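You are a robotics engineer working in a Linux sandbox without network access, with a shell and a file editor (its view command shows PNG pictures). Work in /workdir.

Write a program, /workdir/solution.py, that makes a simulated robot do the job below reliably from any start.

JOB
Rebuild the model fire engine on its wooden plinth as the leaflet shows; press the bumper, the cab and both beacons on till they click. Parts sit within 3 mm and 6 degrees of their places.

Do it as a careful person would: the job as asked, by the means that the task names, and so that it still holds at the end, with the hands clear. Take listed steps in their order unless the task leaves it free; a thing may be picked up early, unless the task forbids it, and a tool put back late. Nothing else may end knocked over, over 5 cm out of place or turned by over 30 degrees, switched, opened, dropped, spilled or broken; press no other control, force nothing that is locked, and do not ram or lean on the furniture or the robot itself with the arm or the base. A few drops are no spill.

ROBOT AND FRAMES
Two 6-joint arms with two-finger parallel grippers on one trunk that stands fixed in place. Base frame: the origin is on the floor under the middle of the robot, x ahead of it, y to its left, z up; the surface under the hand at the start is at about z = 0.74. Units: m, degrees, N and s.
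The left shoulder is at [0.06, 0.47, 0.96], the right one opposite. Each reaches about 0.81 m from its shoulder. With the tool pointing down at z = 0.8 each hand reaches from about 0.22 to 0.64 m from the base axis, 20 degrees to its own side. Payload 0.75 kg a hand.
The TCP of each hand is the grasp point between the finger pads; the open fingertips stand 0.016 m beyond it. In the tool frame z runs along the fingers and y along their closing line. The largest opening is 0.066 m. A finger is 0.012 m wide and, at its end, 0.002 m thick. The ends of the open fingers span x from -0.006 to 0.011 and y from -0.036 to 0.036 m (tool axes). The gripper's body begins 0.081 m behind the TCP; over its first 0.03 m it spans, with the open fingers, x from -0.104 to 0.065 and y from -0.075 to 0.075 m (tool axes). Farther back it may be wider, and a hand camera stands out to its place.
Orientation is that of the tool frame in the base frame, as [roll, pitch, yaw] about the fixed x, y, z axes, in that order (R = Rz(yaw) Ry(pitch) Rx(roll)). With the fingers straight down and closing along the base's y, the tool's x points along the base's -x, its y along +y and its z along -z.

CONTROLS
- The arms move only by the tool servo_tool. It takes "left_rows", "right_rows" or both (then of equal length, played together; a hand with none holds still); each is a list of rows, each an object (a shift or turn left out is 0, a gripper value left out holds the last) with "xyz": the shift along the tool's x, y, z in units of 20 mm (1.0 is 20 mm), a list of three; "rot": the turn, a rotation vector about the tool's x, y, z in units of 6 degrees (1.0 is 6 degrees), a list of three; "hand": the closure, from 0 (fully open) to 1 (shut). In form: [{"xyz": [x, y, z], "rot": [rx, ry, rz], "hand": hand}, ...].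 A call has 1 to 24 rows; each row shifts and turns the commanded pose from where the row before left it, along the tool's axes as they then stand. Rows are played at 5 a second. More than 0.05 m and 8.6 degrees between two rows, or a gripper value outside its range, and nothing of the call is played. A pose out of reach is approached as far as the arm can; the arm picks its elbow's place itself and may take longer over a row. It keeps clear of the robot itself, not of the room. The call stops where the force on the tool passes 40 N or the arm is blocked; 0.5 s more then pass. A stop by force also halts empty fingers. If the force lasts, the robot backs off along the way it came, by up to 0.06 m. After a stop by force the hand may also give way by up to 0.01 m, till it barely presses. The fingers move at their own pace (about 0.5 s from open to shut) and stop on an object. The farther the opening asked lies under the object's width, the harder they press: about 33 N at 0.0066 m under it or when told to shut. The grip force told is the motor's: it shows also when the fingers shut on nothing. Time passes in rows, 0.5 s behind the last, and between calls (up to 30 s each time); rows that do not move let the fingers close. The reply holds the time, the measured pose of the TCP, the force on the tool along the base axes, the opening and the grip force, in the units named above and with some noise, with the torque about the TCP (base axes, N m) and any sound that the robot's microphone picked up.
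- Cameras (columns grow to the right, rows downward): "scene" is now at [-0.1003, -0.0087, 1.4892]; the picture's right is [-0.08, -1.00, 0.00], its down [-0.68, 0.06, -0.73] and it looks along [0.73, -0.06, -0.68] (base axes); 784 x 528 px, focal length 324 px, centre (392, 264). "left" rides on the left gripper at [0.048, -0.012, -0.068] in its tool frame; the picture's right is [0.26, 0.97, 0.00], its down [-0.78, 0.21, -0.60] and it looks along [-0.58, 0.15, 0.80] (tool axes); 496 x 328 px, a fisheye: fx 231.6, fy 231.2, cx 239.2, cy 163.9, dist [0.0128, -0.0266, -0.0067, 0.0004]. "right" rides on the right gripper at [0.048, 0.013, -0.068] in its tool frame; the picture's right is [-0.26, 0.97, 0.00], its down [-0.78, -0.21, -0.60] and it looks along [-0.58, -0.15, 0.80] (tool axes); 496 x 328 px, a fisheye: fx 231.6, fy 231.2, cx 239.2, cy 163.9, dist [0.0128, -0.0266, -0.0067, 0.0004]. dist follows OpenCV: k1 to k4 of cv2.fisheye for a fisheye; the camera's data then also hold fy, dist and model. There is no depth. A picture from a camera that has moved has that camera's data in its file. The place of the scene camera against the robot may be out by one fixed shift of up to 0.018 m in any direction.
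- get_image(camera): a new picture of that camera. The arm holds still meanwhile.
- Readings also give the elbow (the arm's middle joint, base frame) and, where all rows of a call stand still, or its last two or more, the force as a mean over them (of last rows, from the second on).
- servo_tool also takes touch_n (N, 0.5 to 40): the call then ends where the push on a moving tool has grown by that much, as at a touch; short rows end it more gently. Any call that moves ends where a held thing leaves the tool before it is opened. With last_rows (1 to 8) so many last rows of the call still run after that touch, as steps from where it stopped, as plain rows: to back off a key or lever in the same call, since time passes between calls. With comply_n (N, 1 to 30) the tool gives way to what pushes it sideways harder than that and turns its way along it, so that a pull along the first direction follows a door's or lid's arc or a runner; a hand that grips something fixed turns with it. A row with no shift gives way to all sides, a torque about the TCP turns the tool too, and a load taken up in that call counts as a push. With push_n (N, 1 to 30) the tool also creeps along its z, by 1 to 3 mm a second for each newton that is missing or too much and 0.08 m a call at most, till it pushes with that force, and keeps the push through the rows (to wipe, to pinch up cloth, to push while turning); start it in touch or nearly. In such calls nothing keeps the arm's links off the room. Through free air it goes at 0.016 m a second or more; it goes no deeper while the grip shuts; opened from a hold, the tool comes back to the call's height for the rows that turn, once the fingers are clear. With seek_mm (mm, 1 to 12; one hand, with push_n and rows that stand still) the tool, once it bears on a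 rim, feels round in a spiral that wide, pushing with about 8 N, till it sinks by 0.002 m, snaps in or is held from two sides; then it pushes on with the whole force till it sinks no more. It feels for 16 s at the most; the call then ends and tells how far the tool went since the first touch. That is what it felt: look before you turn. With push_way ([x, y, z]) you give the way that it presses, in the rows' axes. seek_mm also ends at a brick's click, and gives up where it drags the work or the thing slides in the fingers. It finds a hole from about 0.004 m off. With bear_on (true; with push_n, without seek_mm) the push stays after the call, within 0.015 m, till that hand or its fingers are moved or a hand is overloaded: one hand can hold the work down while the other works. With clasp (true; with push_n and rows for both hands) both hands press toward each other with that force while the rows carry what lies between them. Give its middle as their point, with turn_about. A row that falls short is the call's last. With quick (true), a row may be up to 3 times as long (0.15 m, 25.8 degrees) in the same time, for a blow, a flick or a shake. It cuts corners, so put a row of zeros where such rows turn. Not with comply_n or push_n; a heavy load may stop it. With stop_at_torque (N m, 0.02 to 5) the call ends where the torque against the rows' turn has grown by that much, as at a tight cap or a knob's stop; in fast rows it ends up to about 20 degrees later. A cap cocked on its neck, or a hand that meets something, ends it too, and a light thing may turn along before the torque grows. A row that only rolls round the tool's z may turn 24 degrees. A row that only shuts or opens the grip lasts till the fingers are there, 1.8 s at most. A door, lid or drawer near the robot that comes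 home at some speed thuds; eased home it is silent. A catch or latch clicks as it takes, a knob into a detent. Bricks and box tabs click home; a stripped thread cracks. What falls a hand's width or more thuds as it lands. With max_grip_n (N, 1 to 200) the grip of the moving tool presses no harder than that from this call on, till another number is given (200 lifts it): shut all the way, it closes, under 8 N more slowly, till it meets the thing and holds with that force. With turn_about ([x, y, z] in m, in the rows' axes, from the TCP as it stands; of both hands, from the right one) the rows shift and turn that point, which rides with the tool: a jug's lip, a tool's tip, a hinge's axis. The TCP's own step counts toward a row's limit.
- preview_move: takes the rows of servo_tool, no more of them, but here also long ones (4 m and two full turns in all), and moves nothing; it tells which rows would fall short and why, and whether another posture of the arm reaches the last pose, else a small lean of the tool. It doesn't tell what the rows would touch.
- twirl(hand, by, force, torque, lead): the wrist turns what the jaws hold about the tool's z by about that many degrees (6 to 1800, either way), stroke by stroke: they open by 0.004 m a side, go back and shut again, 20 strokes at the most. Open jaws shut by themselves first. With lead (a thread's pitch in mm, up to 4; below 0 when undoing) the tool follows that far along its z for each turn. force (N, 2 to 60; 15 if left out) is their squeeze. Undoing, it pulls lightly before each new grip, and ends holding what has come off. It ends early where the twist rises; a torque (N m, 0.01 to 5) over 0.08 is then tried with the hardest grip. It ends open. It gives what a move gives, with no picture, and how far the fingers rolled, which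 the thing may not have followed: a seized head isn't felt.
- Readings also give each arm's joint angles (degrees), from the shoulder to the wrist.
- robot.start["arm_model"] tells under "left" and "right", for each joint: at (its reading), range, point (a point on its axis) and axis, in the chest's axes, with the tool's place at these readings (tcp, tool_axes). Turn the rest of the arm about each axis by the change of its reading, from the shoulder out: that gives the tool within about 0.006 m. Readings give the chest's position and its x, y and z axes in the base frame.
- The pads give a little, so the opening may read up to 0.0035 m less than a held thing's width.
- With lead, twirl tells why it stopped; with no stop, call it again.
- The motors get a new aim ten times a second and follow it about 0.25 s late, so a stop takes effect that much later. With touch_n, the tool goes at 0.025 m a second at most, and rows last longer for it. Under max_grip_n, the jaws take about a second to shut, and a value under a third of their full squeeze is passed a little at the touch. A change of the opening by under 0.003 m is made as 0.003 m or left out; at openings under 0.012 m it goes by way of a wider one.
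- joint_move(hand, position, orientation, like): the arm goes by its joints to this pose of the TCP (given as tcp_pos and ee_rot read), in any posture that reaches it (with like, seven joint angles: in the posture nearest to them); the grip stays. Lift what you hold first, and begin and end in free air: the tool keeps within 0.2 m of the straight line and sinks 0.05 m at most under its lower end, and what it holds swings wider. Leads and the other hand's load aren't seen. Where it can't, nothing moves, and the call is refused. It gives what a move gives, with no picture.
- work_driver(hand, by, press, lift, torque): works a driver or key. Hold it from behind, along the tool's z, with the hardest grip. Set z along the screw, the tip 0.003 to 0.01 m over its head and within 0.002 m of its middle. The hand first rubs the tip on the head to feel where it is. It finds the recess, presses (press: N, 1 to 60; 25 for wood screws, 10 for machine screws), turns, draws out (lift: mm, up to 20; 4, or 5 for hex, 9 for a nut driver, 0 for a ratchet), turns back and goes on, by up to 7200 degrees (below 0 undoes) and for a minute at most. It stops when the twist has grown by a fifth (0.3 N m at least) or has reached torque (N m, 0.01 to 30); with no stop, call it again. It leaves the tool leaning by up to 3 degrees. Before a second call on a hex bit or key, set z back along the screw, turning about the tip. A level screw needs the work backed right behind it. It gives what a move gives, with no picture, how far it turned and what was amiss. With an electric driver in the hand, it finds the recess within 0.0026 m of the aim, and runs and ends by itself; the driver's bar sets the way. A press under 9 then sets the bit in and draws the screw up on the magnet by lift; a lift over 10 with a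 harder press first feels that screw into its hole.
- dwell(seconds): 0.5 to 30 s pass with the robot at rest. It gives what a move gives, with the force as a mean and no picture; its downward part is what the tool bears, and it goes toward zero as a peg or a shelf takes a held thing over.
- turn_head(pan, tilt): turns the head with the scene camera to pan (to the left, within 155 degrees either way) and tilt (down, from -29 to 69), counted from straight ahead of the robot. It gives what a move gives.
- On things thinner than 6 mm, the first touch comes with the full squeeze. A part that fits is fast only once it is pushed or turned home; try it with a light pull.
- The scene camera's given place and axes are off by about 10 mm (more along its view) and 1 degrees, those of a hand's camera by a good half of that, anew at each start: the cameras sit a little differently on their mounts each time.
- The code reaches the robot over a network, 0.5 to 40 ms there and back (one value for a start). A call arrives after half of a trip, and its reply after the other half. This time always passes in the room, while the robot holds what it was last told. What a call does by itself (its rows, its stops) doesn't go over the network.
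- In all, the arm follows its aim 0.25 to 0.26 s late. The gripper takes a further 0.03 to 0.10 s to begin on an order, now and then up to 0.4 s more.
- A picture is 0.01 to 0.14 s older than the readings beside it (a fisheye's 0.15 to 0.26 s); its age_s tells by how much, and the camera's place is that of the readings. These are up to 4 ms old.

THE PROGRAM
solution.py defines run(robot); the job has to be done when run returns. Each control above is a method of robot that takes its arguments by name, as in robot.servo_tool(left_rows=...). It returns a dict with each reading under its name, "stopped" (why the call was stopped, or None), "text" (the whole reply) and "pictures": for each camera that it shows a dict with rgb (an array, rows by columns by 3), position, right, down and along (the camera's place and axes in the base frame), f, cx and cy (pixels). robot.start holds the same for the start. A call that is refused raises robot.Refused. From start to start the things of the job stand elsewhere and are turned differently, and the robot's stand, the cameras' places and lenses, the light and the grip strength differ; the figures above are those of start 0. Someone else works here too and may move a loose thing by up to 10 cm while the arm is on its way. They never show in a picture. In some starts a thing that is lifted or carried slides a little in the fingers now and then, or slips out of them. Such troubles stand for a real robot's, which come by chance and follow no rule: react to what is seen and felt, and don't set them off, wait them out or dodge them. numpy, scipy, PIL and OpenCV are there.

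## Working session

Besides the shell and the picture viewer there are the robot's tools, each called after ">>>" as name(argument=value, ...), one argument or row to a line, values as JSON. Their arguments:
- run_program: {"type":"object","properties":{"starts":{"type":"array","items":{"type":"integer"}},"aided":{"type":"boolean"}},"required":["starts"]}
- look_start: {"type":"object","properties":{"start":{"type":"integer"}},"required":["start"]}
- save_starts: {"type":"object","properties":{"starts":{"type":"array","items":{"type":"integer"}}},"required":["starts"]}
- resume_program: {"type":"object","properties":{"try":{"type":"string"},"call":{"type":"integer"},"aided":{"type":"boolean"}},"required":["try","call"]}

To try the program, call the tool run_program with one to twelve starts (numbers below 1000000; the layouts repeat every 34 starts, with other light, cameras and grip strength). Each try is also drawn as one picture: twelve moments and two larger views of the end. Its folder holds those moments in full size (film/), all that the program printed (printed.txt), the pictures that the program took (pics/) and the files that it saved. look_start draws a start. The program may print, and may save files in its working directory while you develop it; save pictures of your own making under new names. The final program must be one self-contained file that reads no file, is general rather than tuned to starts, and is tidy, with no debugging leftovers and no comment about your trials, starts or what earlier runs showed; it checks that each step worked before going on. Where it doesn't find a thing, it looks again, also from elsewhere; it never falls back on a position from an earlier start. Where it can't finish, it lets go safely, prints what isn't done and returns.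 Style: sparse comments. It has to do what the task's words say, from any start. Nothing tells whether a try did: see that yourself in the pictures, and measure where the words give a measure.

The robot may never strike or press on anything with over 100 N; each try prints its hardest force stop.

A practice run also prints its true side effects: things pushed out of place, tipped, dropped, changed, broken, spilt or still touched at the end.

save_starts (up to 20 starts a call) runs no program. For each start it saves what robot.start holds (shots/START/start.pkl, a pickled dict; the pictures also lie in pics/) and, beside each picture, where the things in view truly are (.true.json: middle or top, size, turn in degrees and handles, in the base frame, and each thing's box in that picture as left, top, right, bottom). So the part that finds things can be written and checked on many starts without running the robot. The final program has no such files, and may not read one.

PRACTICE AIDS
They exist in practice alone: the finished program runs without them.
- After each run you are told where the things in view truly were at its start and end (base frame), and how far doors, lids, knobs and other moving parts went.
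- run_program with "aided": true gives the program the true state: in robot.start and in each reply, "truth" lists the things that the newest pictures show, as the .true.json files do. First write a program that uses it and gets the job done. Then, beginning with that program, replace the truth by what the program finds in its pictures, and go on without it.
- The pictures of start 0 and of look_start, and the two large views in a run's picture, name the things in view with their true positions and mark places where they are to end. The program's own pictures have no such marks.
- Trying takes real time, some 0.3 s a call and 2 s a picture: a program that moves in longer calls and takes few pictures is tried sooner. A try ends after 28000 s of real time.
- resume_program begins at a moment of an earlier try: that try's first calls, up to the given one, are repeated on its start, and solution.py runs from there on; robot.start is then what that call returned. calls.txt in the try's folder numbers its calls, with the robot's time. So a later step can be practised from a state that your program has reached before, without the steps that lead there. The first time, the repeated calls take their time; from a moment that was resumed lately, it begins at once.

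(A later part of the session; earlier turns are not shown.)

```bash
cd /workdir && grep -vE " down |settle|follow|watch" runs/035_start140/notes.txt | cut -c1-200 | sed -n 1,400p | awk '/CKPT siren/{f=1} f' | head -120
```

```text
[345] CKPT siren
[345] PLAN siren left cost 47.2 width 15.0 opening 32.0 [188.23 281.13  -2.2 ] -> [-46.25  47.06   5.8 ] False [ 0.25 -0.08 -0.97]
[348]    locate 64 -0.01 0.02 0.00 -0.00 0.00 -0.05 share 0.62 TRUTH [-0.5  0.2  0.5] yaw 1 tilt 90/90
[348]    likeness 1.36
[355]    locate 65 -0.04 0.01 0.00 0.00 0.00 0.03 share 0.62 TRUTH [-0.5  0.2  0.5] yaw 1 tilt 90/90
[362]    gripped 13.6 23.9
[364]    held 66 -0.18 0.01 0.04 -0.37 0.00 0.40 0.58
[365]    astray 1.29 -0.05 0.52 -0.01 0.27 -0.01 [ 1.3  -0.05  0.57]
[368]    in hand 67 0.51 0.02 -0.00 0.01 -0.20 -0.00 width 13.6 TRUTH [ 0.4 -0.  -0.5] yaw -0 tilt 89/90
[383]    locate 68 -0.04 -0.49 0.00 -0.00 0.00 -0.01 share 0.46 TRUTH [0.4 0.7 0.5] yaw 0 tilt 90/90
[383]    set down, likeness 1.25
[383] CKPT siren
[387] find 1 missing [] [('siren', ([-40.,  38.,   6.]), (1.23), (0.24))]
[391] find 2 missing [] [('siren', ([-40.,  39.,   6.]), (1.14), (0.32))]
[397] find 3 missing [] [('siren', ([-40.,  39.,   6.]), (1.13), (0.48))]
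[401] find 4 missing [] []
[401]    found siren [-40.  39.   6.] 1.13 0.39 TRUTH [ 1.1 -0.   0.5] yaw 0 tilt 90/90
[401]    find took 6 s
[401] PLAN siren right cost 46.1 width 15.0 opening 32.0 [-39.97  39.04   5.8 ] -> [-45.86 -67.38   5.8 ] False [-0.08  0.1  -0.99]
[404]    locate 73 0.14 0.03 0.00 0.00 0.00 -0.62 share 0.53 TRUTH [1.1 0.  0.5] yaw 1 tilt 90/90
[404]    likeness 1.26
[411]    locate 74 0.05 -0.14 -0.00 0.00 0.00 -0.48 share 0.55 TRUTH [1.1 0.2 0.5] yaw 1 tilt 90/90
[419]    gripped 13.6 24.4
[421]    held 75 -0.24 -0.08 -0.04 -0.05 0.02 -0.01 0.42
[422]    astray 0.50 -0.08 -0.88 0.00 0.08 0.01 [ 0.49 -0.08 -0.87]
[425]    in hand 76 -0.21 -0.00 -0.24 -0.00 -0.33 0.00 width 13.6 TRUTH [-0.3 -0.3  1.6] yaw 1 tilt 93/89
[440]    locate 77 0.36 -0.10 0.00 0.00 0.00 -0.22 share 0.50 TRUTH [-1.   0.   0.5] yaw 0 tilt 90/90
[440]    set down, likeness 1.13
[440] CKPT siren
[443] find 1 missing [] [('siren', ([-40., -61.,   6.]), (1.42), (0.03))]
[446] find 2 missing [] [('siren', ([-40., -61.,   6.]), (1.28), (0.32))]
[450] find 3 missing [] [('siren', ([-40., -61.,   6.]), (1.19), (0.42))]
[454] find 4 missing [] []
[454]    found siren [-40. -61.   6.] 1.22 0.34 TRUTH [-0.5  0.8  0.5] yaw 1 tilt 90/90
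[454]    find took 6 s
[454] PLAN siren right cost 45.6 width 15.0 opening 32.0 [-40.31 -60.75   5.8 ] -> [-45.86 -67.38   5.8 ] False [ 0. -0. -1.]
[457]    locate 82 -0.04 -0.08 -0.00 -0.00 -0.00 0.16 share 0.65 TRUTH [-0.4  0.8  0.5] yaw 0 tilt 90/90
[457]    likeness 1.50
[466]    locate 83 -0.13 -0.06 -0.00 -0.00 0.00 -0.12 share 0.64 TRUTH [-0.3  0.9  0.5] yaw 1 tilt 90/90
[480]    gripped 13.6 24.3
[482]    held 84 -0.15 -0.11 -0.01 0.32 -0.00 -0.23 0.36
[483]    astray 0.81 -0.07 0.38 0.00 0.25 -0.01 [ 0.81 -0.06  0.42]
[486]    in hand 85 -0.02 0.00 -0.00 0.00 -0.00 -0.00 width 13.6 TRUTH [-0.3 -0.2  2.2] yaw -0 tilt 95/90
[501]    locate 86 -0.36 -1.38 -0.00 -0.00 -0.00 -0.39 share 0.67 TRUTH [-0.2  0.7  0.5] yaw -0 tilt 90/90
[501]    set down, likeness 1.49
[501] CKPT siren
[501] PLAN siren right cost 45.6 width 15.0 opening 32.0 [-39.55 -60.67   5.8 ] -> [-45.86 -67.38   5.8 ] False [ 0. -0. -1.]
[504]    locate 87 0.00 -0.11 -0.00 -0.00 0.00 -0.21 share 0.63 TRUTH [-0.3  0.8  0.5] yaw 0 tilt 90/90
[504]    likeness 1.46
[510]    locate 88 -0.07 0.12 -0.00 0.00 0.00 -0.35 share 0.62 TRUTH [-0.2  0.7  0.5] yaw 0 tilt 90/90
[515]    gripped 13.6 24.9
[517]    held 89 -0.27 0.03 -0.01 0.01 0.01 -0.29 0.50
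[518]    astray 0.16 0.09 -0.08 -0.00 0.06 0.00 [ 0.16  0.09 -0.07]
[521]    in hand 90 -0.05 0.00 -0.01 -0.00 0.01 0.00 width 13.6 TRUTH [-0.   0.4  1.4] yaw -2 tilt 91/90
[536]    locate 91 0.34 -0.26 0.00 -0.00 -0.00 -0.40 share 0.55 TRUTH [-0.9 -0.2  0.5] yaw -2 tilt 90/90
[536]    set down, likeness 1.37
[536] CKPT siren
[536] PLAN siren right cost 45.6 width 15.0 opening 32.0 [-40.9  -61.83   5.8 ] -> [-45.86 -67.38   5.8 ] False [ 0. -0. -1.]
[539]    locate 92 -0.80 -0.62 -0.00 -0.00 -0.00 -1.59 share 0.62 TRUTH [-0.3  0.6  0.5] yaw -1 tilt 90/90
[539]    likeness 1.41
[545]    locate 93 -0.09 0.11 -0.00 0.00 0.00 -0.74 share 0.62 TRUTH [-0.3  0.6  0.5] yaw 0 tilt 90/90
[553]    gripped 13.4 25.2
[555]    held 94 -0.01 -0.12 -0.00 0.15 -0.01 -0.34 0.39
[556]    astray 1.11 -0.05 1.71 0.00 0.01 0.01 [ 1.11 -0.05  1.71]
[559]    in hand 95 0.01 0.01 0.00 0.00 -0.01 -0.00 width 13.4 TRUTH [0.4 0.2 1.6] yaw -1 tilt 93/90
[572]    locate 96 -0.85 0.20 -0.00 -0.00 -0.00 -0.05 share 0.57 TRUTH [0.4 0.7 0.5] yaw -1 tilt 90/90
[572]    set down, likeness 1.32
[572] CKPT siren
[572] PLAN siren right cost 45.6 width 15.0 opening 32.0 [-41.25 -59.71   5.8 ] -> [-45.86 -67.38   5.8 ] False [ 0. -0. -1.]
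[575]    locate 97 -0.20 0.07 -0.00 0.00 0.00 -1.07 share 0.59 TRUTH [0.5 0.7 0.5] yaw -0 tilt 90/90
[575]    likeness 1.31
[582]    locate 98 -0.08 0.16 -0.00 0.00 0.00 -0.63 share 0.62 TRUTH [0.5 0.6 0.5] yaw 0 tilt 90/90
[588]    gripped 13.6 23.1
[590]    held 99 0.06 0.11 0.00 0.17 -0.00 0.02 0.39
[591]    astray -0.65 0.11 -1.91 0.00 -0.20 0.01 [-0.65  0.11 -1.95]
[594]    in hand 100 0.03 -0.01 0.01 -0.00 0.00 0.00 width 13.6 TRUTH [ 0.3 -0.5  1.2] yaw -0 tilt 94/90
[609]    locate 101 -0.37 -0.47 -0.00 -0.00 0.00 -0.67 share 0.65 TRUTH [0.4 0.5 0.5] yaw 0 tilt 90/90
[609]    set down, likeness 1.49
[609] CKPT siren
[609] PLAN siren right cost 45.6 width 15.0 opening 32.0 [-40.21 -60.51   5.8 ] -> [-45.86 -67.38   5.8 ] False [-0. -0. -1.]
[612]    locate 102 -0.08 0.02 -0.00 -0.00 0.00 -0.80 share 0.62 TRUTH [0.4 0.6 0.5] yaw 1 tilt 90/90
[612]    likeness 1.43
[619]    locate 103 0.01 0.08 -0.00 -0.00 0.00 -0.16 share 0.64 TRUTH [0.4 0.5 0.5] yaw 1 tilt 90/90
[630]    gripped 13.4 25.0
[632]    held 104 0.10 -0.15 0.00 0.08 -0.00 -0.10 0.31
[633]    astray 0.10 -0.13 0.06 -0.00 -0.20 0.01 [ 0.1  -0.13  0.02]
[636]    in hand 105 0.02 -0.00 0.00 0.00 -0.01 0.00 width 13.4 TRUTH [-0.1 -0.2  1.8] yaw 1 tilt 95/90
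[648]    locate 106 0.14 -0.96 -0.00 0.00 0.00 -0.21 share 0.63 TRUTH [-0.4  0.8  0.5] yaw 1 tilt 90/90
[648]    set down, likeness 1.48
[648] CKPT siren
[648] PLAN siren right cost 45.6 width 15.0 opening 32.0 [-40.38 -59.8    5.8 ] -> [-45.86 -67.38   5.8 ] False [-0.  0. -1.]
[651]    locate 107 0.02 -0.04 -0.00 -0.00 0.00 -0.07 share 0.61 TRUTH [-0.5  0.8  0.5] yaw 2 tilt 90/90
[651]    likeness 1.46
[658]    locate 108 -0.12 -0.04 -0.00 -0.00 0.00 0.13 share 0.61 TRUTH [-0.3  0.9  0.5] yaw 1 tilt 90/90
[664]    gripped 13.799999999999999 23.9
[666]    held 109 -0.13 0.13 0.00 -0.39 0.00 0.63 0.55
[667]    astray 1.03 0.02 0.20 -0.00 0.56 0.05 [1.03 0.01 0.31]
[670]    in hand 110 -0.00 -0.00 0.00 0.00 -0.01 0.01 width 13.8 TRUTH [-0.6  0.3  2. ] yaw -2 tilt 90/90
[683]    locate 111 0.26 -0.56 -0.00 0.00 -0.00 -1.12 share 0.62 TRUTH [-0.6  0.1  0.5] yaw -0 tilt 90/90
[683]    set down, likeness 1.42
[683] CKPT siren
[683] PLAN siren right cost 45.6 width 15.0 opening 32.0 [-40.18 -61.1    5.8 ] -> [-45.86 -67.38   5.8 ] False [ 0.  0. -1.]
[686]    locate 112 -0.14 0.05 -0.00 -0.00 -0.00 -1.33 share 0.63 TRUTH [-0.6  0.2  0.5] yaw 1 tilt 90/90
[686]    likeness 1.47
[694]    locate 113 -0.11 0.10 -0.00 0.00 0.00 -0.48 share 0.63 TRUTH [-0.6  0.1  0.5] yaw 1 tilt 90/90
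[702]    gripped 13.799999999999999 23.6
[704]    held 114 -0.17 0.01 -0.00 -0.24 0.01 0.27 0.47
[705]    astray 0.84 -0.04 -0.61 -0.01 -0.04 0.05 [ 0.84 -0.05 -0.61]
[708]    in hand 115 -0.07 0.01 -0.01 0.00 0.00 0.00 width 13.8 TRUTH [-0.   0.2  1.2] yaw -2 tilt 90/90
[724]    locate 116 -0.64 -0.65 -0.00 -0.00 -0.00 -0.89 share 0.61 TRUTH [0.1 0.2 0.5] yaw -1 tilt 90/90
[724]    set down, likeness 1.39
[724] CKPT siren
[724] PLAN siren right cost 45.6 width 15.0 opening 32.0 [-41.88 -60.22   5.8 ] -> [-45.86 -67.38   5.8 ] False [ 0. -0. -1.]
[727]    locate 117 -0.21 0.15 -0.00 -0.00 0.00 -1.84 share 0.64 TRUTH [0.1 0.3 0.5] yaw 0 tilt 90/90
[727]    likeness 1.47
[734]    locate 118 -0.05 0.10 -0.00 -0.00 0.00 -0.66 share 0.65 TRUTH [0.  0.2 0.5] yaw 1 tilt 90/90
[743]    gripped 13.4 25.8
[745]    held 119 -0.09 0.03 -0.00 -0.17 -0.02 0.49 0.31
[746]    astray -0.37 -0.07 1.03 0.00 0.14 -0.02 [-0.37 -0.06  1.06]
[749]    in hand 120 0.00 -0.01 -0.00 0.00 -0.01 -0.00 width 13.4 TRUTH [0.2 0.3 1.5] yaw 1 tilt 92/90
```

```bash
cd /workdir && grep -h "cpu " runs/035*/notes.txt; dmesg 2>/dev/null | tail -5; cat /sys/fs/cgroup/memory.events 2>/dev/null; cat /sys/fs/cgroup/memory.max /sys/fs/cgroup/memory.peak 2>/dev/null; cat src/g_scene.py | sed -n 1,248p
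```

```text
[1314] cpu 188 rss 739
[1748] cpu 205 rss 737
[1563] cpu 257 rss 813
[847] cpu 179 rss 736
[395] cpu 396 rss 708
[1305] cpu 182 rss 704
[1392] cpu 170 rss 720


# What is known of the table

class Thing:
    def __init__(self, shape, T, kind=None):
        self.shape, self.T, self.kind = shape, T, kind
        self.pictures, self.merit, self.lead = [], 2.0, 1.0

    @property
    def centre(self):
        return apply(self.T, self.shape.middle)

    @property
    def doubtful(self):
        return self.merit < 1.2 or self.lead < 0.15

    def gone(self, pic):
        """Whether the picture shows the bare table where it is thought to lie."""
        if apply(self.T, self.shape.corners)[:, 2].min() > 3 or sharpness(pic, self.centre) < 0.25:
            return False
        evidence = evidence_at(pic, apply(self.T, self.shape.aspect(self.T, pic.T[:3, 3], 200)[0]), ANY)
        return (evidence < -0.5).sum() > max(0.25 * len(evidence), 0.45 * np.count_nonzero(evidence))

    @property
    def length(self):
        """The direction of its longer side, or nothing for a round thing."""
        return self.T[:3, self.shape.size[:2].argmax()] * (np.ptp(self.shape.size[:2]) > 1)


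class Scene:
    def __init__(self):
        self.board = Thing(Shape([block(MAT, *BOARD, (TABLE, 0))], 2), pose())
        self.things, self.midline, self.floor = [self.board], 0.0, TABLE

    @contextlib.contextmanager
    def sharing(self, things):
        """Counts these things in for a while."""
        self.things += things
        try:
            yield
        finally:
            self.things = [thing for thing in self.things if thing not in things]

    def gap(self, shape, T, skip=(), within=12.0):
        """How far the shape at T is from the table and all on it, told up to 'within'."""
        best = min(apply(T, shape.corners)[:, 2].min() - self.floor, within)
        centre = apply(T, shape.middle)
        for thing in self.things:
            if thing not in skip and np.linalg.norm(thing.centre - centre) < thing.shape.radius + shape.radius + best:
                best = min(best, gap_between(shape, T, thing.shape, thing.T, within))
        return best

    def hand_gap(self, tool, opening, skip=(), within=12.0):
        fingers = min(self.gap(FINGER, T, skip, within) for T in finger_poses(tool, opening))
        return min(fingers, self.gap(BODY, tool, skip, within + 4) - 4)

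    def blocks(self, eye, target):
        """Whether anything but what lies at the target stands in the line of sight."""
        end = target + 12 * unit(eye - target)
        return any(thing.shape.hides(apply(inv(thing.T), eye), apply(inv(thing.T), [end]))[0]
                   for thing in self.things[1:] if np.linalg.norm(thing.centre - target) > 5)

    def screens(self, thing, eye):
        """The things that may stand between the eye and this one."""
        sight, out = thing.centre - eye, []
        for other in self.things[1:]:
            t = np.clip((other.centre - eye) @ sight / (sight @ sight), 0, 1)
            if other is not thing and np.linalg.norm(eye + t * sight - other.centre) < other.shape.radius + thing.shape.radius:
                out.append((other.shape, other.T))
        return out

    def hidden(self, thing, pic):
        """Where in the picture other things stand before this one."""
        mask, eye = pic.covered(thing.shape.solids, thing.T), pic.T[:3, 3]
        rays = pic.ray(pic.pixels[mask]) @ pic.T[:3, :3].T
        own, *others = (shape.cast(apply(inv(T), eye), rays @ T[:3, :3])[0]
                        for shape, T in [(thing.shape, thing.T), *self.screens(thing, eye)])
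        mask[mask] = np.isfinite(own) & (np.min([own, *others], 0) < own - 1)
        return grown(mask, 3)

    def fit(self, thing, pictures, prior, **options):
        views = [(pic, np.eye(4), self.screens(thing, pic.T[:3, 3])) for pic in pictures]
        return fit_shape(thing.shape, thing.T, views, prior, **options)

    def refit(self, thing, pictures, prior, reaches=(3, 2), stride=2.5):
        """Moves the thing to its best fit, also trying from places beside it. Gives the share of its outline that is met."""
        T, _, share = self.fit(thing, pictures, prior, reaches=reaches)
        for _ in range(3):
            tries = []
            for axis, sign in itertools.product(np.argsort(np.abs(T[2, :3]))[:2], (1, -1)):
                thing.T = T @ pose(sign * stride * np.eye(3)[axis])
                for reach in ((4, 3), (2,)):
                    thing.T, _, met = self.fit(thing, pictures, prior, reaches=reach)
                tries.append((met, thing.T))
            met, best = max(tries, key=lambda pair: pair[0])
            if met < np.clip(0.8, share + 0.07, share + 0.25):
                break
            share, T = met, best
        thing.T = T
        return share

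    def unexplained(self, pic, skip=()):
        """The picture without the things that are known."""
        free = pic.free
        for thing in self.things[1:]:
            if thing not in skip:
                free = free & ~grown(pic.covered(thing.shape.solids, thing.T), 4 if thing.kind else 9)
        view = pic.seen_from(pic.T, free)
        view.whole = pic
        return view

    def likeness(self, thing, pic):
        """How well a picture bears out that the thing lies where it is thought to."""
        (score,), (area,) = colour_score(thing.shape, [thing.T], [self.unexplained(pic, [thing])])
        return score / max(area, 1) + self.fit(thing, [pic], spread(0.01, 0.01), reaches=(2,))[2]

    def favours(self, pic, thing, A, B=None):
        """From -1 to 1, how much better the picture's colours suit the thing at A than at B, or than its absence."""
        places = [T for T in (A, B) if T is not None]
        cover = np.any([pic.covered(thing.shape.solids, T) for T in places], 0) & pic.free
        uv, eye = pic.pixels[cover][thinned(cover.sum(), 1500)], pic.T[:3, 3]
        rays = pic.ray(uv) @ pic.T[:3, :3].T

        def over(shape, T, depths, paints):
            depth, paint, _ = shape.cast(apply(inv(T), eye), rays @ T[:3, :3], T[2, :3])
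            return np.minimum(depth, depths), np.where(depth < depths, paint, paints)

        behind = np.full(len(uv), np.inf), np.full(len(uv), TOP)
        for other in self.things:
            behind = behind if other is thing else over(other.shape, other.T, *behind)
        a, b = ((behind if T is None else over(thing.shape, T, *behind))[1] for T in (A, B))
        i = np.flatnonzero((a != b) & (np.minimum(a, b) >= 0))
        colour = sample(tints(pic), uv) - pic.mat
        logs = np.log([likelihood(paint, colour) + 0.3 for paint in LOOKS])
        return np.tanh((logs[a[i], i] - logs[b[i], i]) / 3).sum() / (len(i) + 10)

    def unseen(self, pictures, weights):
        """Where to look next: at what lies unexplained, else at the table that has been seen least."""
        cells, evidence, seen = plan_view([self.unexplained(pic) for pic in pictures])
        need = weights(cells[..., :2]) * (np.maximum(1 - seen / 0.4, 0) + 60 * (evidence > 0.25))
        for thing in self.things[1:]:
            need *= thing.shape.distance(apply(inv(thing.T), cells.reshape(-1, 3)), 9).reshape(need.shape) > 8
        need = blur(need, 30 / CELL)
        return cells.reshape(-1, 3)[need.argmax()]

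    def weigh(self, kind, peaks, views):
        """A loose part fitted from each of these poses, and from those that it is easily taken for."""
        pictures, fits = [view.whole for view in views], []
        starts = [climb(kind.shape, resting(kind.shape, T), views) for T in peaks]
        starts += [T @ mistake for T in [T for T in starts if T[2, 2] > 0.9][:1] for mistake in kind.mistakes]
        for T in starts:
            fit = Thing(kind.shape, None, kind)
            for reaches in ((5, 3), (3, 2)):
                fit.T = resting(kind.shape, T)
                T, _, fit.share = self.fit(fit, pictures, rest_prior(fit, 3, 8), reaches=reaches)
            (fit.score,), (fit.area,) = colour_score(kind.shape, [T], views)
            fit.T, fit.pictures, fit.red = T, pictures, red_match(kind.shape, T, views)
            fits.append(fit)
        return fits

    def explain(self, kinds, cells, views):
        """The best fit of each kind that may be what lies on these cells."""
        centre, size, _ = cv2.minAreaRect(cells[:, :2].astype(np.float32))
        views = best_views(views, cells[thinned(len(cells), 50)], 4 + (max(size) > 150) * 2)
        hues = sum(np.maximum(evidence_at(pic, cells[:, None], np.arange(ANY)), 0).sum(0) for pic in views)
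        peaks = {}
        for kind in kinds:
            length = kind.shape.size.max()
            if 0.3 * max(size) < length < 2.2 * max(size) + 10 and hues[kind.paints].max() > 0.5 * hues.max():
                peaks[kind] = search(kind, views, np.array(centre), min(8 + abs(max(size) - length) / 2, 60))
        least = max([0.62 * found[0][0] for found in peaks.values()] + [10])
        fits = [self.weigh(kind, [T for score, T in found[:16] if score > least], views) for kind, found in peaks.items()]
        return [champion(some, max(fit.area for fit in sum(fits, []))) for some in fits if some]

    def missing(self, kinds):
        return list((Counter(kinds) - Counter(thing.kind for thing in self.things)).elements())

    def detect(self, kinds, pictures, least=0.8):
        """Finds the missing parts of these kinds among what lies unexplained in the pictures, and adds them."""
        kinds, found, known = self.missing(kinds), [], {}
        views = [self.unexplained(pic) for pic in pictures if kinds]
        while kinds and views:
            patches = blobs(views)
            worth, fits = np.zeros((len(patches), len(kinds))), {}
            for i, cells in enumerate(patches):
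                key = (*np.rint(cells.mean(0) / 2), len(cells) // 8)
                if key not in known:
                    known[key] = self.explain(set(kinds), cells, views)
                for fit, (j, kind) in itertools.product(known[key], enumerate(kinds)):
                    if fit.kind is kind and fit.merit > least:
                        worth[i, j], fits[i, j] = (fit.merit - 0.6) * fit.score ** 0.15, fit
            chosen = [fits[pair] for pair in zip(*linear_sum_assignment(-worth)) if pair in fits]
            if not chosen:
                break
            bar = min(max(fit.merit for fit in chosen) - 0.15, 1.25)
            for fit in sorted(chosen, key=lambda fit: -fit.score):
                if fit.merit >= bar and all(gap_between(fit.shape, fit.T, other.shape, other.T, 1) > -2 for other in found):
                    self.things.append(fit)
                    found.append(fit)
                    kinds.remove(fit.kind)
                    for view in views:
                        view.free = view.free & ~grown(view.covered(fit.shape.solids, fit.T), 4)
                elif fit.merit >= bar:
                    fit.merit = 0
        return found


def champion(fits, area):
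    """The best of a part's fits. Its lead tells by how much it beats those in other poses."""
    for fit in fits:
        fit.merit = fit.score / max(area, 1) + fit.share - 0.07 * (fit.T[2, 2] < 0.7) - 0.03 * (fit.T[2, 2] < -0.7)
    best = max(fits, key=lambda fit: fit.merit + 0.6 * fit.red)
    best.lead = min((best.merit - fit.merit + 0.6 * (best.red - fit.red) for fit in fits if fit.kind.differ(fit.T, best.T)), default=1)
    return best


def resting(shape, T):
    """The pose in which a thing with T's lower face lies there: flat, or across the board's edge."""
    down = np.argmax(np.abs(T[2, :3]))
    normal = T[:3, down] * np.sign(T[2, down])
    R = turn(unit(np.cross(normal, UP)) * np.arccos(min(normal[2], 1))) @ T[:3, :3]
    centre = apply(T, shape.middle)
    beyond = np.abs(centre[:2]) - BOARD
    tips = [np.eye(3)]
    if -1 < beyond.max() < shape.radius:
        away = unit(np.maximum(beyond, 0) if beyond.min() > 0 else np.eye(2)[beyond.argmax()]) * np.sign(centre[:2])
        tips = [turn(np.cross(UP, [*away, 0]) * a * DEG) for a in range(30)]
    points = (shape.probes - shape.middle) @ np.swapaxes(np.array(tips) @ R, 1, 2)
    out = (np.abs(points[..., :2] + centre[:2]) - BOARD).max(2)
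    heights = (np.clip(-8 * out, TABLE, 0) - points[..., 2]).max(1)
    k = np.argmin(heights + 0.002 * np.arange(len(tips)))
    return pose([*centre[:2], heights[k]], tips[k] @ R) @ pose(-shape.middle)


def rest_prior(thing, shift, angle):
    """How a thing at rest can be off: freely along the table, hardly at all in height and tilt."""
    beyond = (np.abs(thing.centre[:2]) - BOARD).max()
    if np.abs(thing.T[2, :3]).max() < 0.9998 or abs(beyond) < 4:
        return spread(np.array([shift, shift, 1.0]), np.array([2.5, 2.5, angle]))
    return spread(np.array([shift, shift, 0.1]), np.array([0.1, 0.1, angle]))


def gap_between(a, A, b, B, within):
    relative = inv(B) @ A
    return min(b.distance(apply(relative, a.probes), within).min(), a.distance(apply(inv(relative), b.probes), within).min())
```

```bash
cd /workdir && sed -n 1,106p src/c_pic.py; cat src/f_find.py
```

```text
# Pictures

BOARD = np.array([170.0, 440.0])
TABLE = -8.0
PITCH = 20.0


def sample(image, uv):
    """The image's values at these pixels, interpolated."""
    flat = uv.reshape(-1, 2).astype(np.float32)
    n = len(flat)
    padded = np.zeros((n // 1000 + 1, 1000, 2), np.float32)
    padded.reshape(-1, 2)[:n] = flat
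    values = cv2.remap(image, padded, None, cv2.INTER_LINEAR, borderMode=cv2.BORDER_REPLICATE)
    return values.reshape(-1, *image.shape[2:])[:n].reshape(uv.shape[:-1] + image.shape[2:])


def blur(image, sigma):
    return cv2.GaussianBlur(image, (0, 0), sigma)


def grown(mask, by):
    kernel = cv2.getStructuringElement(cv2.MORPH_ELLIPSE, (2 * abs(by) + 1,) * 2)
    return (cv2.dilate if by > 0 else cv2.erode)(mask.astype(np.uint8), kernel) > 0


@functools.cache
def pixel_grid(width, height):
    return np.stack(np.meshgrid(np.arange(width), np.arange(height)), 2).astype(np.float32)


class Picture:
    def __init__(self, data):
        self.rgb = np.asarray(data["rgb"], np.float32)
        self.f = np.array([data["f"], data.get("fy", data["f"])])
        self.centre = np.array([data["cx"], data["cy"]])
        self.dist = data["dist"] if data.get("model") == "fisheye" else None
        u, _, v = np.linalg.svd(np.stack([data["right"], data["down"], data["along"]], 1))
        self.told = pose(1000 * np.array(data["position"]), u @ v)
        self.T = self.told
        self.smooth = blur(self.rgb, 0.7)
        h, w = self.rgb.shape[:2]
        self.pixels = pixel_grid(w, h)
        self.free = np.zeros((h, w), bool)
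        self.free[3:-3, 3:-3] = True
        if self.dist is not None:
            self.free &= np.linalg.norm(self.pixels - [w / 2, h / 2], axis=2) < 0.475 * w
        self.frame = self.free
        soft = blur(self.rgb, 1.5)
        self.green = (soft[..., 1] > 1.12 * soft[..., 0]) & (soft[..., 1] > np.maximum(soft[..., 2], 20))

    def seen_from(self, T, free=None):
        other = copy.copy(self)
        other.T, other.free = T, self.free if free is None else free
        return other

    def bend(self, t):
        k, s = self.dist, t * t
        return 1 + s * (k[0] + s * (k[1] + s * (k[2] + s * k[3])))

    def pixel(self, local):
        if self.dist is None:
            scale = 1 / np.maximum(local[..., 2], 1e-3)
        else:
            r = np.maximum(np.hypot(local[..., 0], local[..., 1]), 1e-9)
            t = np.minimum(np.arctan2(r, local[..., 2]), 1.3)
            scale = t * self.bend(t) / r
        return local[..., :2] * scale[..., None] * self.f + self.centre

    def ray(self, uv):
        xy = (uv - self.centre) / self.f
        if self.dist is None:
            return unit(np.concatenate([xy, np.ones_like(xy[..., :1])], -1))
        t = r = np.clip(np.linalg.norm(xy, axis=-1, keepdims=True), 1e-9, 1.15)
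        for _ in range(6):
            t = r / self.bend(t)
        return np.concatenate([unit(xy) * np.sin(t), np.cos(t)], -1)

    def project(self, points):
        return self.pixel(apply(inv(self.T), points))

    def on_level(self, uv, z=0.0, at=None):
        T = self.T if at is None else at
        d = self.ray(uv) @ T[:3, :3].T
        return T[:3, 3] + d * ((z - T[2, 3]) / np.minimum(d[..., 2:], -1e-3))

    def shows(self, uv):
        h, w = self.free.shape
        return self.free[np.clip(np.rint(uv[..., 1]).astype(int), 0, h - 1),
                         np.clip(np.rint(uv[..., 0]).astype(int), 0, w - 1)]

    def covered(self, solids, T):
        """The pixels that these solids cover when they stand at T."""
        mask = np.zeros(self.free.shape, np.uint8)
        for _, points, *_ in solids:
            local = apply(inv(self.T) @ T, points)
            if len(local) <= 16:
                t = np.linspace(0, 1, 12)[:, None, None, None]
                local = (local[:, None] * t + local[None] * (1 - t)).reshape(-1, 3)
            local = local[local[:, 2] > 0.2 * np.linalg.norm(local, axis=1)]
            if len(local) >= 3:
                cv2.fillConvexPoly(mask, cv2.convexHull(np.rint(self.pixel(local) * 8).astype(np.int32)), 1, shift=3)
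        return mask > 0



# Telling the parts from the table

# How each paint looks beside the mat, in shade and in light: log red / green, log blue / green, log brightness.
LOOKS = {
    RED: [(1.3, 0.0, -0.75, 0.5, 0.1, 0.35), (2.0, 0.08, -0.45, 0.45, 0.1, 0.3)],
    AMBER: [(0.95, -1.0, -0.2, 0.3, 0.45, 0.25), (0.82, -0.7, 0.3, 0.2, 0.3, 0.25)],
    YELLOW: [(0.55, -0.9, -0.3, 0.2, 0.35, 0.3), (0.52, -0.55, 0.35, 0.15, 0.25, 0.3)],
    BRASS: [(0.1, -0.7, -0.65, 0.18, 0.35, 0.35), (0.47, -0.5, 0.05, 0.12, 0.3, 0.35)],
    CHROME: [(0.1, 0.02, -0.3, 0.15, 0.04, 0.3), (0.34, 0.09, 0.45, 0.04, 0.035, 0.35)],
    GREY: [(0.3, 0.06, -0.05, 0.07, 0.03, 0.3), (0.35, 0.1, 0.75, 0.025, 0.02, 0.2)],
    WHITE: [(0.28, 0.03, 0.05, 0.08, 0.03, 0.3), (0.37, 0.08, 0.92, 0.025, 0.02, 0.12)],
    CREAM: [(0.39, 0.0, 0.35, 0.07, 0.05, 0.3), (0.42, -0.05, 0.82, 0.03, 0.035, 0.15)],
    BLACK: [(0.35, 0.07, -0.8, 0.15, 0.06, 0.35), (0.37, 0.12, -0.35, 0.04, 0.04, 0.2)],
    SEAT: [(0.62, -0.18, -0.35, 0.12, 0.08, 0.3), (0.61, -0.14, 0.09, 0.05, 0.05, 0.2)],
    WOOD: [(0.45, -0.1, -0.8, 0.15, 0.12, 0.3), (0.58, 0.0, -0.2, 0.07, 0.04, 0.25)],
    GLASS: [(0.5, 0.0, -0.8, 0.4, 0.15, 0.4), (1.1, 0.0, -0.7, 0.5, 0.15, 0.4)],
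    MAT: [(0.0, 0.0, -0.25, 0.035, 0.025, 0.2), (0.01, 0.0, 0.03, 0.04, 0.02, 0.12)],
    TOP: [(0.395, 0.015, 0.55, 0.022, 0.018, 0.2), (0.39, 0.03, 0.8, 0.018, 0.013, 0.1)],
}
FIELD = np.array([[-184.0, -530], [400, 530]])
ANY, CELL = MAT, 2.0


def ground(xy):
    return np.where((np.abs(xy[..., :2]) < BOARD).all(-1), 0.0, TABLE)


def tints(pic):
    log = np.log(blur(pic.rgb, 0.8) + 10)
    return np.stack([log[..., 0] - log[..., 1], log[..., 2] - log[..., 1], log.mean(2)], 2)


def likelihood(paint, colour):
    looks = np.array(LOOKS[paint], np.float32)
    return sum((1 + (((colour - m[:3]) / m[3:]) ** 2).sum(-1) / 6) ** -4.5 / m[3:].prod() for m in looks)


def paint_evidence(pic):
    """For each pixel, from -1 to 1, how much more it looks like each paint (last: any) than like the bare table."""
    colour = (tints(pic) - pic.mat).astype(np.float32)
    on_board, on_table = pic.on_level(pic.pixels), pic.on_level(pic.pixels, TABLE)
    board = (np.abs(on_board[..., :2]) < BOARD).all(2)
    table = ~board & (np.abs(on_table[..., :2]) > BOARD).any(2) & ((on_table[..., :2] > FIELD[0]) & (on_table[..., :2] < FIELD[1])).all(2)
    board, table = grown(board, -2) & pic.free, grown(table, -2) & pic.free
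    inner = grown(table, -2).astype(np.float32)

    def smoothed(image, sigma):
        return blur(image * inner[..., None], sigma) / (blur(inner, sigma)[..., None] + 1e-6)

    evidence = np.zeros((*board.shape, ANY + 1), np.float16)
    for region, paint in ((board, MAT), (table, TOP)):
        c, detail = colour[region], 0.0
        if paint == TOP and len(c) > 2000:
            c = c - np.clip(np.median(c, 0) - LOOKS[TOP][1][:3], -0.04, 0.04)
            detail = smoothed(np.abs(smoothed(colour, 0.6) - smoothed(colour, 3)), 1.2)[region]
            detail = np.linalg.norm(detail / (np.median(detail, 0) + [0.001, 0.001, 0.004]), axis=1, keepdims=True)
            detail = np.clip(3 * (detail - 2.5), 0, 8) * inner[region, None]
        likely = np.stack([likelihood(p, c) for p in range(ANY)], 1)
        best = likely.max(1, keepdims=True)
        thing = np.tanh((np.log((0.3 * best + 0.3) / likelihood(paint, c)[:, None]) + detail) / 4)
        match = np.c_[np.sqrt(likely / best), np.ones(len(c))]
        evidence[region] = np.where(thing > 0, thing * (0.15 + 0.85 * match), thing)
    return evidence


def evidence_at(pic, points, paints):
    uv = np.rint(pic.project(points)).astype(int)
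    u, v = np.clip(uv[..., 0], 0, pic.free.shape[1] - 1), np.clip(uv[..., 1], 0, pic.free.shape[0] - 1)
    return pic.evidence[v, u, paints].astype(np.float32) * pic.free[v, u]


def sharpness(pic, points):
    """How much a picture counts at these points: more the nearer and the steeper."""
    sight = pic.T[:3, 3] - points
    distance = np.linalg.norm(sight, axis=-1)
    return np.minimum(200 / distance, 1.5) ** 2 * np.clip(sight[..., 2] / distance, 0, 1)


def plan_view(pictures):
    """A map of the table: its cells, the evidence of a thing on each, and how well each was seen."""
    xy = np.stack(np.meshgrid(*(np.arange(*FIELD[:, j], CELL) for j in (0, 1)), indexing="ij"), 2)
    cells = np.dstack([xy, ground(xy) + 5])
    total, seen = np.zeros((2, *xy.shape[:2]))
    for pic in pictures:
        evidence = evidence_at(pic, cells, ANY)
        weight = sharpness(pic, cells) * (evidence != 0)
        total, seen = total + weight * evidence, seen + weight
    return cells, total / (seen + 0.1), seen


def blobs(pictures):
    """The cells of each patch of the table on which something lies."""
    cells, evidence, _ = plan_view(pictures)
    count, labels = cv2.connectedComponents(grown(blur(evidence, 0.7) > 0.2, 1).astype(np.uint8))
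    return [cells[labels == k] for k in range(1, count) if np.maximum(evidence[labels == k], 0).sum() * CELL ** 2 > 25]


def best_views(pictures, points, most=4):
    worth = [(sharpness(pic, points) * pic.shows(pic.project(points))).mean() for pic in pictures]
    return [pictures[i] for i in np.argsort(worth)[::-1][:most] if worth[i] > 0.15 * max(worth)]


def search(kind, pictures, centre, reach):
    """Tries every rest, turn and shift of a part near the centre. Gives the peaks, best first, as (score, pose)."""
    shape, level = kind.shape, float(ground(centre))
    cell = CELL if shape.radius < 25 else 2 * CELL
    n = int(reach / cell)
    side = n + int((2 * shape.radius + 10) / cell)
    steps = np.arange(-side, side + 1) * cell
    flat = np.stack(np.meshgrid(centre[0] + steps, centre[1] + steps, level + 8, indexing="ij"), 3)[:, :, 0]
    paints, views = kind.paints, []
    for pic in pictures:
        maps = np.zeros((ANY, len(steps), len(steps)), np.float32)
        maps[paints] = evidence_at(pic, flat[None], paints[:, None, None]) * sharpness(pic, np.r_[centre, level])
        views.append((pic.T[:3, 3], np.lib.stride_tricks.sliding_window_view(maps, (2 * n + 1,) * 2, (1, 2))))
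    peaks = []
    for R in kind.rests:
        fold = len(kind.spins) if abs(R[2, 2]) > 0.9 else 1
        count = int(np.ceil(max(0.7 * shape.radius, 16) / fold))
        tries = []
        for yaw in np.arange(count) * 2 * np.pi / fold / count:
            T = pose([*centre, level + np.abs(R[2]) @ shape.size / 2], rz(yaw) @ R) @ pose(-shape.middle)
            scores = 0
            for eye, windows in views:
                points, paint, area = shape.aspect(T, eye, 80)
                d = apply(T, points) - eye
                xy = eye[:2] - centre + d[:, :2] * ((level + 8 - eye[2]) / np.minimum(d[:, 2:], -1))
                i, j = np.rint(xy / cell + side - n).astype(int).clip(0, 2 * (side - n)).T
                scores = scores + area * windows[paint, i, j].sum(0)
            shift = (np.array(divmod(scores.argmax(), 2 * n + 1)) - n) * cell
            tries.append((scores.max(), pose([*shift, 0]) @ T))
        near = range(-max(count * fold // 12, 1), max(count * fold // 12, 1) + 1)
        peaks += [t for k, t in enumerate(tries) if t[0] >= max(tries[(k + d) % count][0] for d in near)]
    return sorted(peaks, key=lambda peak: -peak[0])


def colour_score(shape, poses, pictures):
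    """For poses that lie close together: the area that looks like the shape, less what doesn't, and the area in sight."""
    score = area = np.zeros(len(poses))
    for pic in pictures:
        points, paints, each = shape.aspect(poses[0], pic.T[:3, 3], 400)
        evidence = evidence_at(pic, np.array([apply(T, points) for T in poses]), paints)
        weight = each * sharpness(pic, apply(poses[0], shape.middle))
        score, area = score + weight * evidence.sum(1), area + weight * (evidence != 0).sum(1)
    return score, area


def red_match(shape, T, pictures):
    """How well the shape's red falls where the pictures are red."""
    rows = []
    for pic in pictures:
        points, paints, _ = shape.aspect(T, pic.T[:3, 3], 400)
        uv = pic.project(apply(T, points))
        r, g, _ = sample(pic.smooth, uv).T
        weight = pic.shows(uv) * sharpness(pic, apply(T, shape.middle))
        rows.append(np.c_[paints == RED, np.maximum(r - 1.2 * g, 0) / (r + g + 20), weight + 1e-9])
    rows = np.vstack(rows)
    cov = np.cov(rows[:, :2].T, aweights=rows[:, 2]) + np.diag([0.005, 0.0003])
    return cov[0, 1] / np.sqrt(cov[0, 0] * cov[1, 1])


def climb(shape, T, pictures):
    """Shifts and turns a lying shape to where its colours suit best."""
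    for step in (4, 2, 1) if shape.radius > 25 else (1,):
        moves = step * np.vstack([np.zeros(6), *(s * np.diag([1, 1, 0, 0, 0, 1 / shape.radius])[[0, 1, 5]] for s in (1, -1))])
        for _ in range(6):
            tries = [nudge(T @ pose(shape.middle), move) @ pose(-shape.middle) for move in moves]
            best = colour_score(shape, tries, pictures)[0].argmax()
            T = tries[best]
            if best == 0:
                break
    return T
```

>>> run_program(
  starts=[138],
  aided=true,
)

```text
start 138: the program ran to its end; ended at 1803 s after 1536 calls; force stops 0; side effects: none; picture: runs/036_start138/film.png
truly, at the start (base frame, m): fire engine chassis middle [0.511, -0.047, 0.784], turned -90.0 degrees; headlight panel middle [0.711, 0.176, 0.749], turned 1.0 degrees; siren middle [0.597, 0.186, 0.758], turned 79.0 degrees; cab interior middle [0.333, 0.152, 0.765], turned 57.0 degrees; engine cover middle [0.306, 0.258, 0.761], turned -113.0 degrees; tool locker middle [0.633, -0.386, 0.752], turned -148.0 degrees; yellow ladder middle [0.524, -0.31, 0.755], turned 142.0 degrees; boom cradle middle [0.512, -0.462, 0.767], turned 147.0 degrees; boom turret middle [0.374, -0.297, 0.764], turned 57.0 degrees; main boom middle [0.401, -0.052, 0.758], turned -88.0 degrees; basket boom middle [0.324, -0.12, 0.754], turned 93.0 degrees; rescue basket middle [0.387, -0.364, 0.76], turned 71.0 degrees; front bumper middle [0.629, 0.29, 0.753], turned 25.0 degrees; fire engine cab middle [0.418, 0.376, 0.778], turned 40.0 degrees; amber beacon middle [0.34, 0.329, 0.755], turned -50.0 degrees; amber beacon middle [0.412, -0.184, 0.755], turned -129.0 degrees
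truly, at the end (base frame, m): fire engine chassis middle [0.511, -0.047, 0.784], turned -90.0 degrees; headlight panel middle [0.511, 0.111, 0.8], turned -89.0 degrees; siren middle [0.481, 0.116, 0.8], turned -90.0 degrees; cab interior middle [0.511, 0.074, 0.801], turned -90.0 degrees; engine cover middle [0.511, 0.01, 0.809], turned -90.0 degrees; tool locker middle [0.483, -0.087, 0.819], turned -90.0 degrees; boom cradle middle [0.511, -0.021, 0.831], turned -90.0 degrees; boom turret middle [0.511, -0.177, 0.828], turned 0.0 degrees; main boom middle [0.511, -0.092, 0.848], turned -90.0 degrees; basket boom middle [0.511, -0.109, 0.858], turned -90.0 degrees; rescue basket middle [0.512, -0.209, 0.868], turned 90.0 degrees; front bumper middle [0.511, 0.117, 0.788], turned -90.0 degrees; fire engine cab middle [0.511, 0.066, 0.814], turned -90.0 degrees; amber beacon middle [0.495, 0.075, 0.845], turned -157.0 degrees; amber beacon middle [0.527, 0.075, 0.845], turned -157.0 degrees
built 16 calls 1536 pictures 178 troubles []
```

```bash
cd /workdir && awk -F'[][]' '$2>=150 && $2<=215' runs/036_start138/notes.txt | cut -c1-170 | head -50; diff <(head -194 runs/035_start138/calls.txt | cut -d' ' -f1,4) <(head -194 runs/036_start138/calls.txt| cut -d' ' -f1,4) | head -5; ls runs/035_start138/pics | tail -12 | grep png
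```

```text
[150]    gripped 22.0 22.5
[152]    held 41 -0.39 -0.10 -0.20 -0.35 -0.06 0.78 0.75
[153]    astray 0.50 -0.09 -0.30 -0.35 0.28 0.70 [ 0.46 -0.08 -0.32]
[157]    follow 7 match 0.52/0.52 share 0.65/0.65
[157]    in hand 42 -0.02 -0.02 -0.01 -0.03 -0.01 0.00 width 22.0 TRUTH [ 0.2 -0.6 -0.3] yaw -0 tilt 1/0
[160]    settle False 3 [ 3.06 -3.4  11.88] -> [-0.02  0.13 -0.67] [-0.14  0.13  0.47] trim [ 0.09 -0.2   0.53 -0.18 -0.22 -0.04]
[175]    locate 43 0.66 -0.69 0.00 0.00 -0.00 0.32 share 0.62 TRUTH [ 0.3 -0.6 -0.5] yaw 0 tilt 0/0
[175]    set down, likeness 1.35
[175] CKPT bumper
[175] PLAN bumper left cost 1.4 width 22.6 opening 38.6 [-39.06 279.54   8.68] -> [ 72.65 164.48  31.  ] True [ 0.11 -0.06 -0.99]
[178]    locate 44 0.16 0.09 0.00 0.00 0.00 0.18 share 0.64 TRUTH [ 0.2 -0.6 -0.5] yaw 0 tilt 0/0
[178]    likeness 1.45
[186]    locate 45 0.04 -0.01 -0.00 0.00 0.00 0.03 share 0.64 TRUTH [ 0.1 -0.6 -0.5] yaw 0 tilt 0/0
[192]    gripped 21.9 22.3
[194]    held 46 -0.12 -0.10 0.01 -0.24 -0.04 0.18 0.67
[195]    astray 1.51 -0.14 0.47 0.01 0.26 0.30 [ 1.47 -0.15  0.48]
[198]    follow 7 match 0.81/0.80 share 0.68/0.68
[198]    in hand 47 0.14 -0.04 -0.13 -0.05 -0.14 -0.02 width 21.9 TRUTH [-0.1  0.6 -1.1] yaw 0 tilt 1/1
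[198]    watch chassis -0.13 -0.34 0.01 0.01 -0.01 0.02 0.66
[204]    follow 0 match 0.82/0.82 share 0.69/0.69
[204]    in hand 48 0.02 -0.01 -0.00 -0.02 -0.00 -0.02 width 21.9 TRUTH [ 0.6 -0.1 -0.9] yaw -0 tilt 1/0
[204]    watch chassis -0.04 -0.05 0.01 0.02 -0.01 -0.03 0.65
[205]    down 9.3 [ 0.62 -0.69  8.28] [-0.12 -0.2   0.07] [-6.5, 6.1, 2.3]
[206]    down 9.3 [ 0.25  0.11 10.54] [ 0.09 -0.01  0.11] [-14.4, 12.6, 0.1]
[207]    down 9.3 [ 2.02 -1.74 10.86] [-0.22 -0.41  0.16] [-1.6, 0.2, 2.3]
[208]    down 9.3 [ 1.58 -1.39 10.99] [-0.12 -0.31  0.18] [14.5, -13.0, -5.4]
[209]    down 9.3 [-1.19  1.02  6.85] [ 0.29  0.1  -0.18] [-5.2, 3.7, 0.4]
[210]    down 9.3 [-0.7   0.38  8.44] [ 0.19  0.1  -0.18] [-11.0, 9.4, 0.8]
[211]    down 9.3 [ 1.18 -0.83 10.59] [-0.02 -0.3  -0.11] [-14.1, 11.3, 0.2]
[212]    down 9.3 [ 1.36 -1.08  9.47] [-0.13 -0.29 -0.23] [-1.5, 0.5, 1.6]
[213]    down 9.3 [0.24 0.08 9.24] [ 0.18  0.   -0.28] [-13.0, 9.9, 1.2]
[214]    down 9.3 [ 1.36 -0.87  9.47] [-0.13 -0.28 -0.33] [-1.4, 1.1, 2.5]
[215]    down 9.3 [ 1.72 -0.7   9.47] [-0.13 -0.4   0.07] [-8.9, 7.4, 1.3]
98,105c98,105
< 98 servo_tool
< 99 dwell
< 100 get_image
< 101 servo_tool
180_left.png
199_left.png
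203_left.png
210_left.png
218_left.png
223_left.png
```

```bash
cd /workdir && ls runs/035_start138/pics/*.png | tail -7; python3 -c "
import cv2,glob,numpy as np
fs=sorted(glob.glob('runs/035_start138/pics/*left.png'))[-6:]
ims=[cv2.imread(f) for f in fs]
cv2.imwrite('v/a.png',np.vstack([np.hstack(ims[:3]),np.hstack(ims[3:])]))"; sed -n 140,172p runs/035_start138/calls.txt | awk '{printf "%s:%s %s; ",$1,$2,substr($4,1,3)}'
```

```text
runs/035_start138/pics/175_left.png
runs/035_start138/pics/180_left.png
runs/035_start138/pics/199_left.png
runs/035_start138/pics/203_left.png
runs/035_start138/pics/210_left.png
runs/035_start138/pics/218_left.png
runs/035_start138/pics/223_left.png
140:282.8 ser; 141:283.5 ser; 142:284.2 ser; 143:285.0 ser; 144:285.7 ser; 145:286.5 ser; 146:287.2 ser; 147:288.7 ser; 148:289.8 dwe; 149:289.8 get; 150:291.3 ser; 151:296.8 ser; 152:299.2 ser; 153:300.2 dwe; 154:300.2 get; 155:302.0 ser; 156:302.7 ser; 157:303.5 ser; 158:304.2 ser; 159:305.0 ser; 160:305.7 ser; 161:306.5 ser; 162:307.2 ser; 163:308.5 ser; 164:309.3 ser; 165:310.0 ser; 166:310.7 ser; 167:311.5 ser; 168:312.2 ser; 169:313.8 ser; 170:314.9 ser; 171:315.9 dwe; 172:315.9 get; 
```

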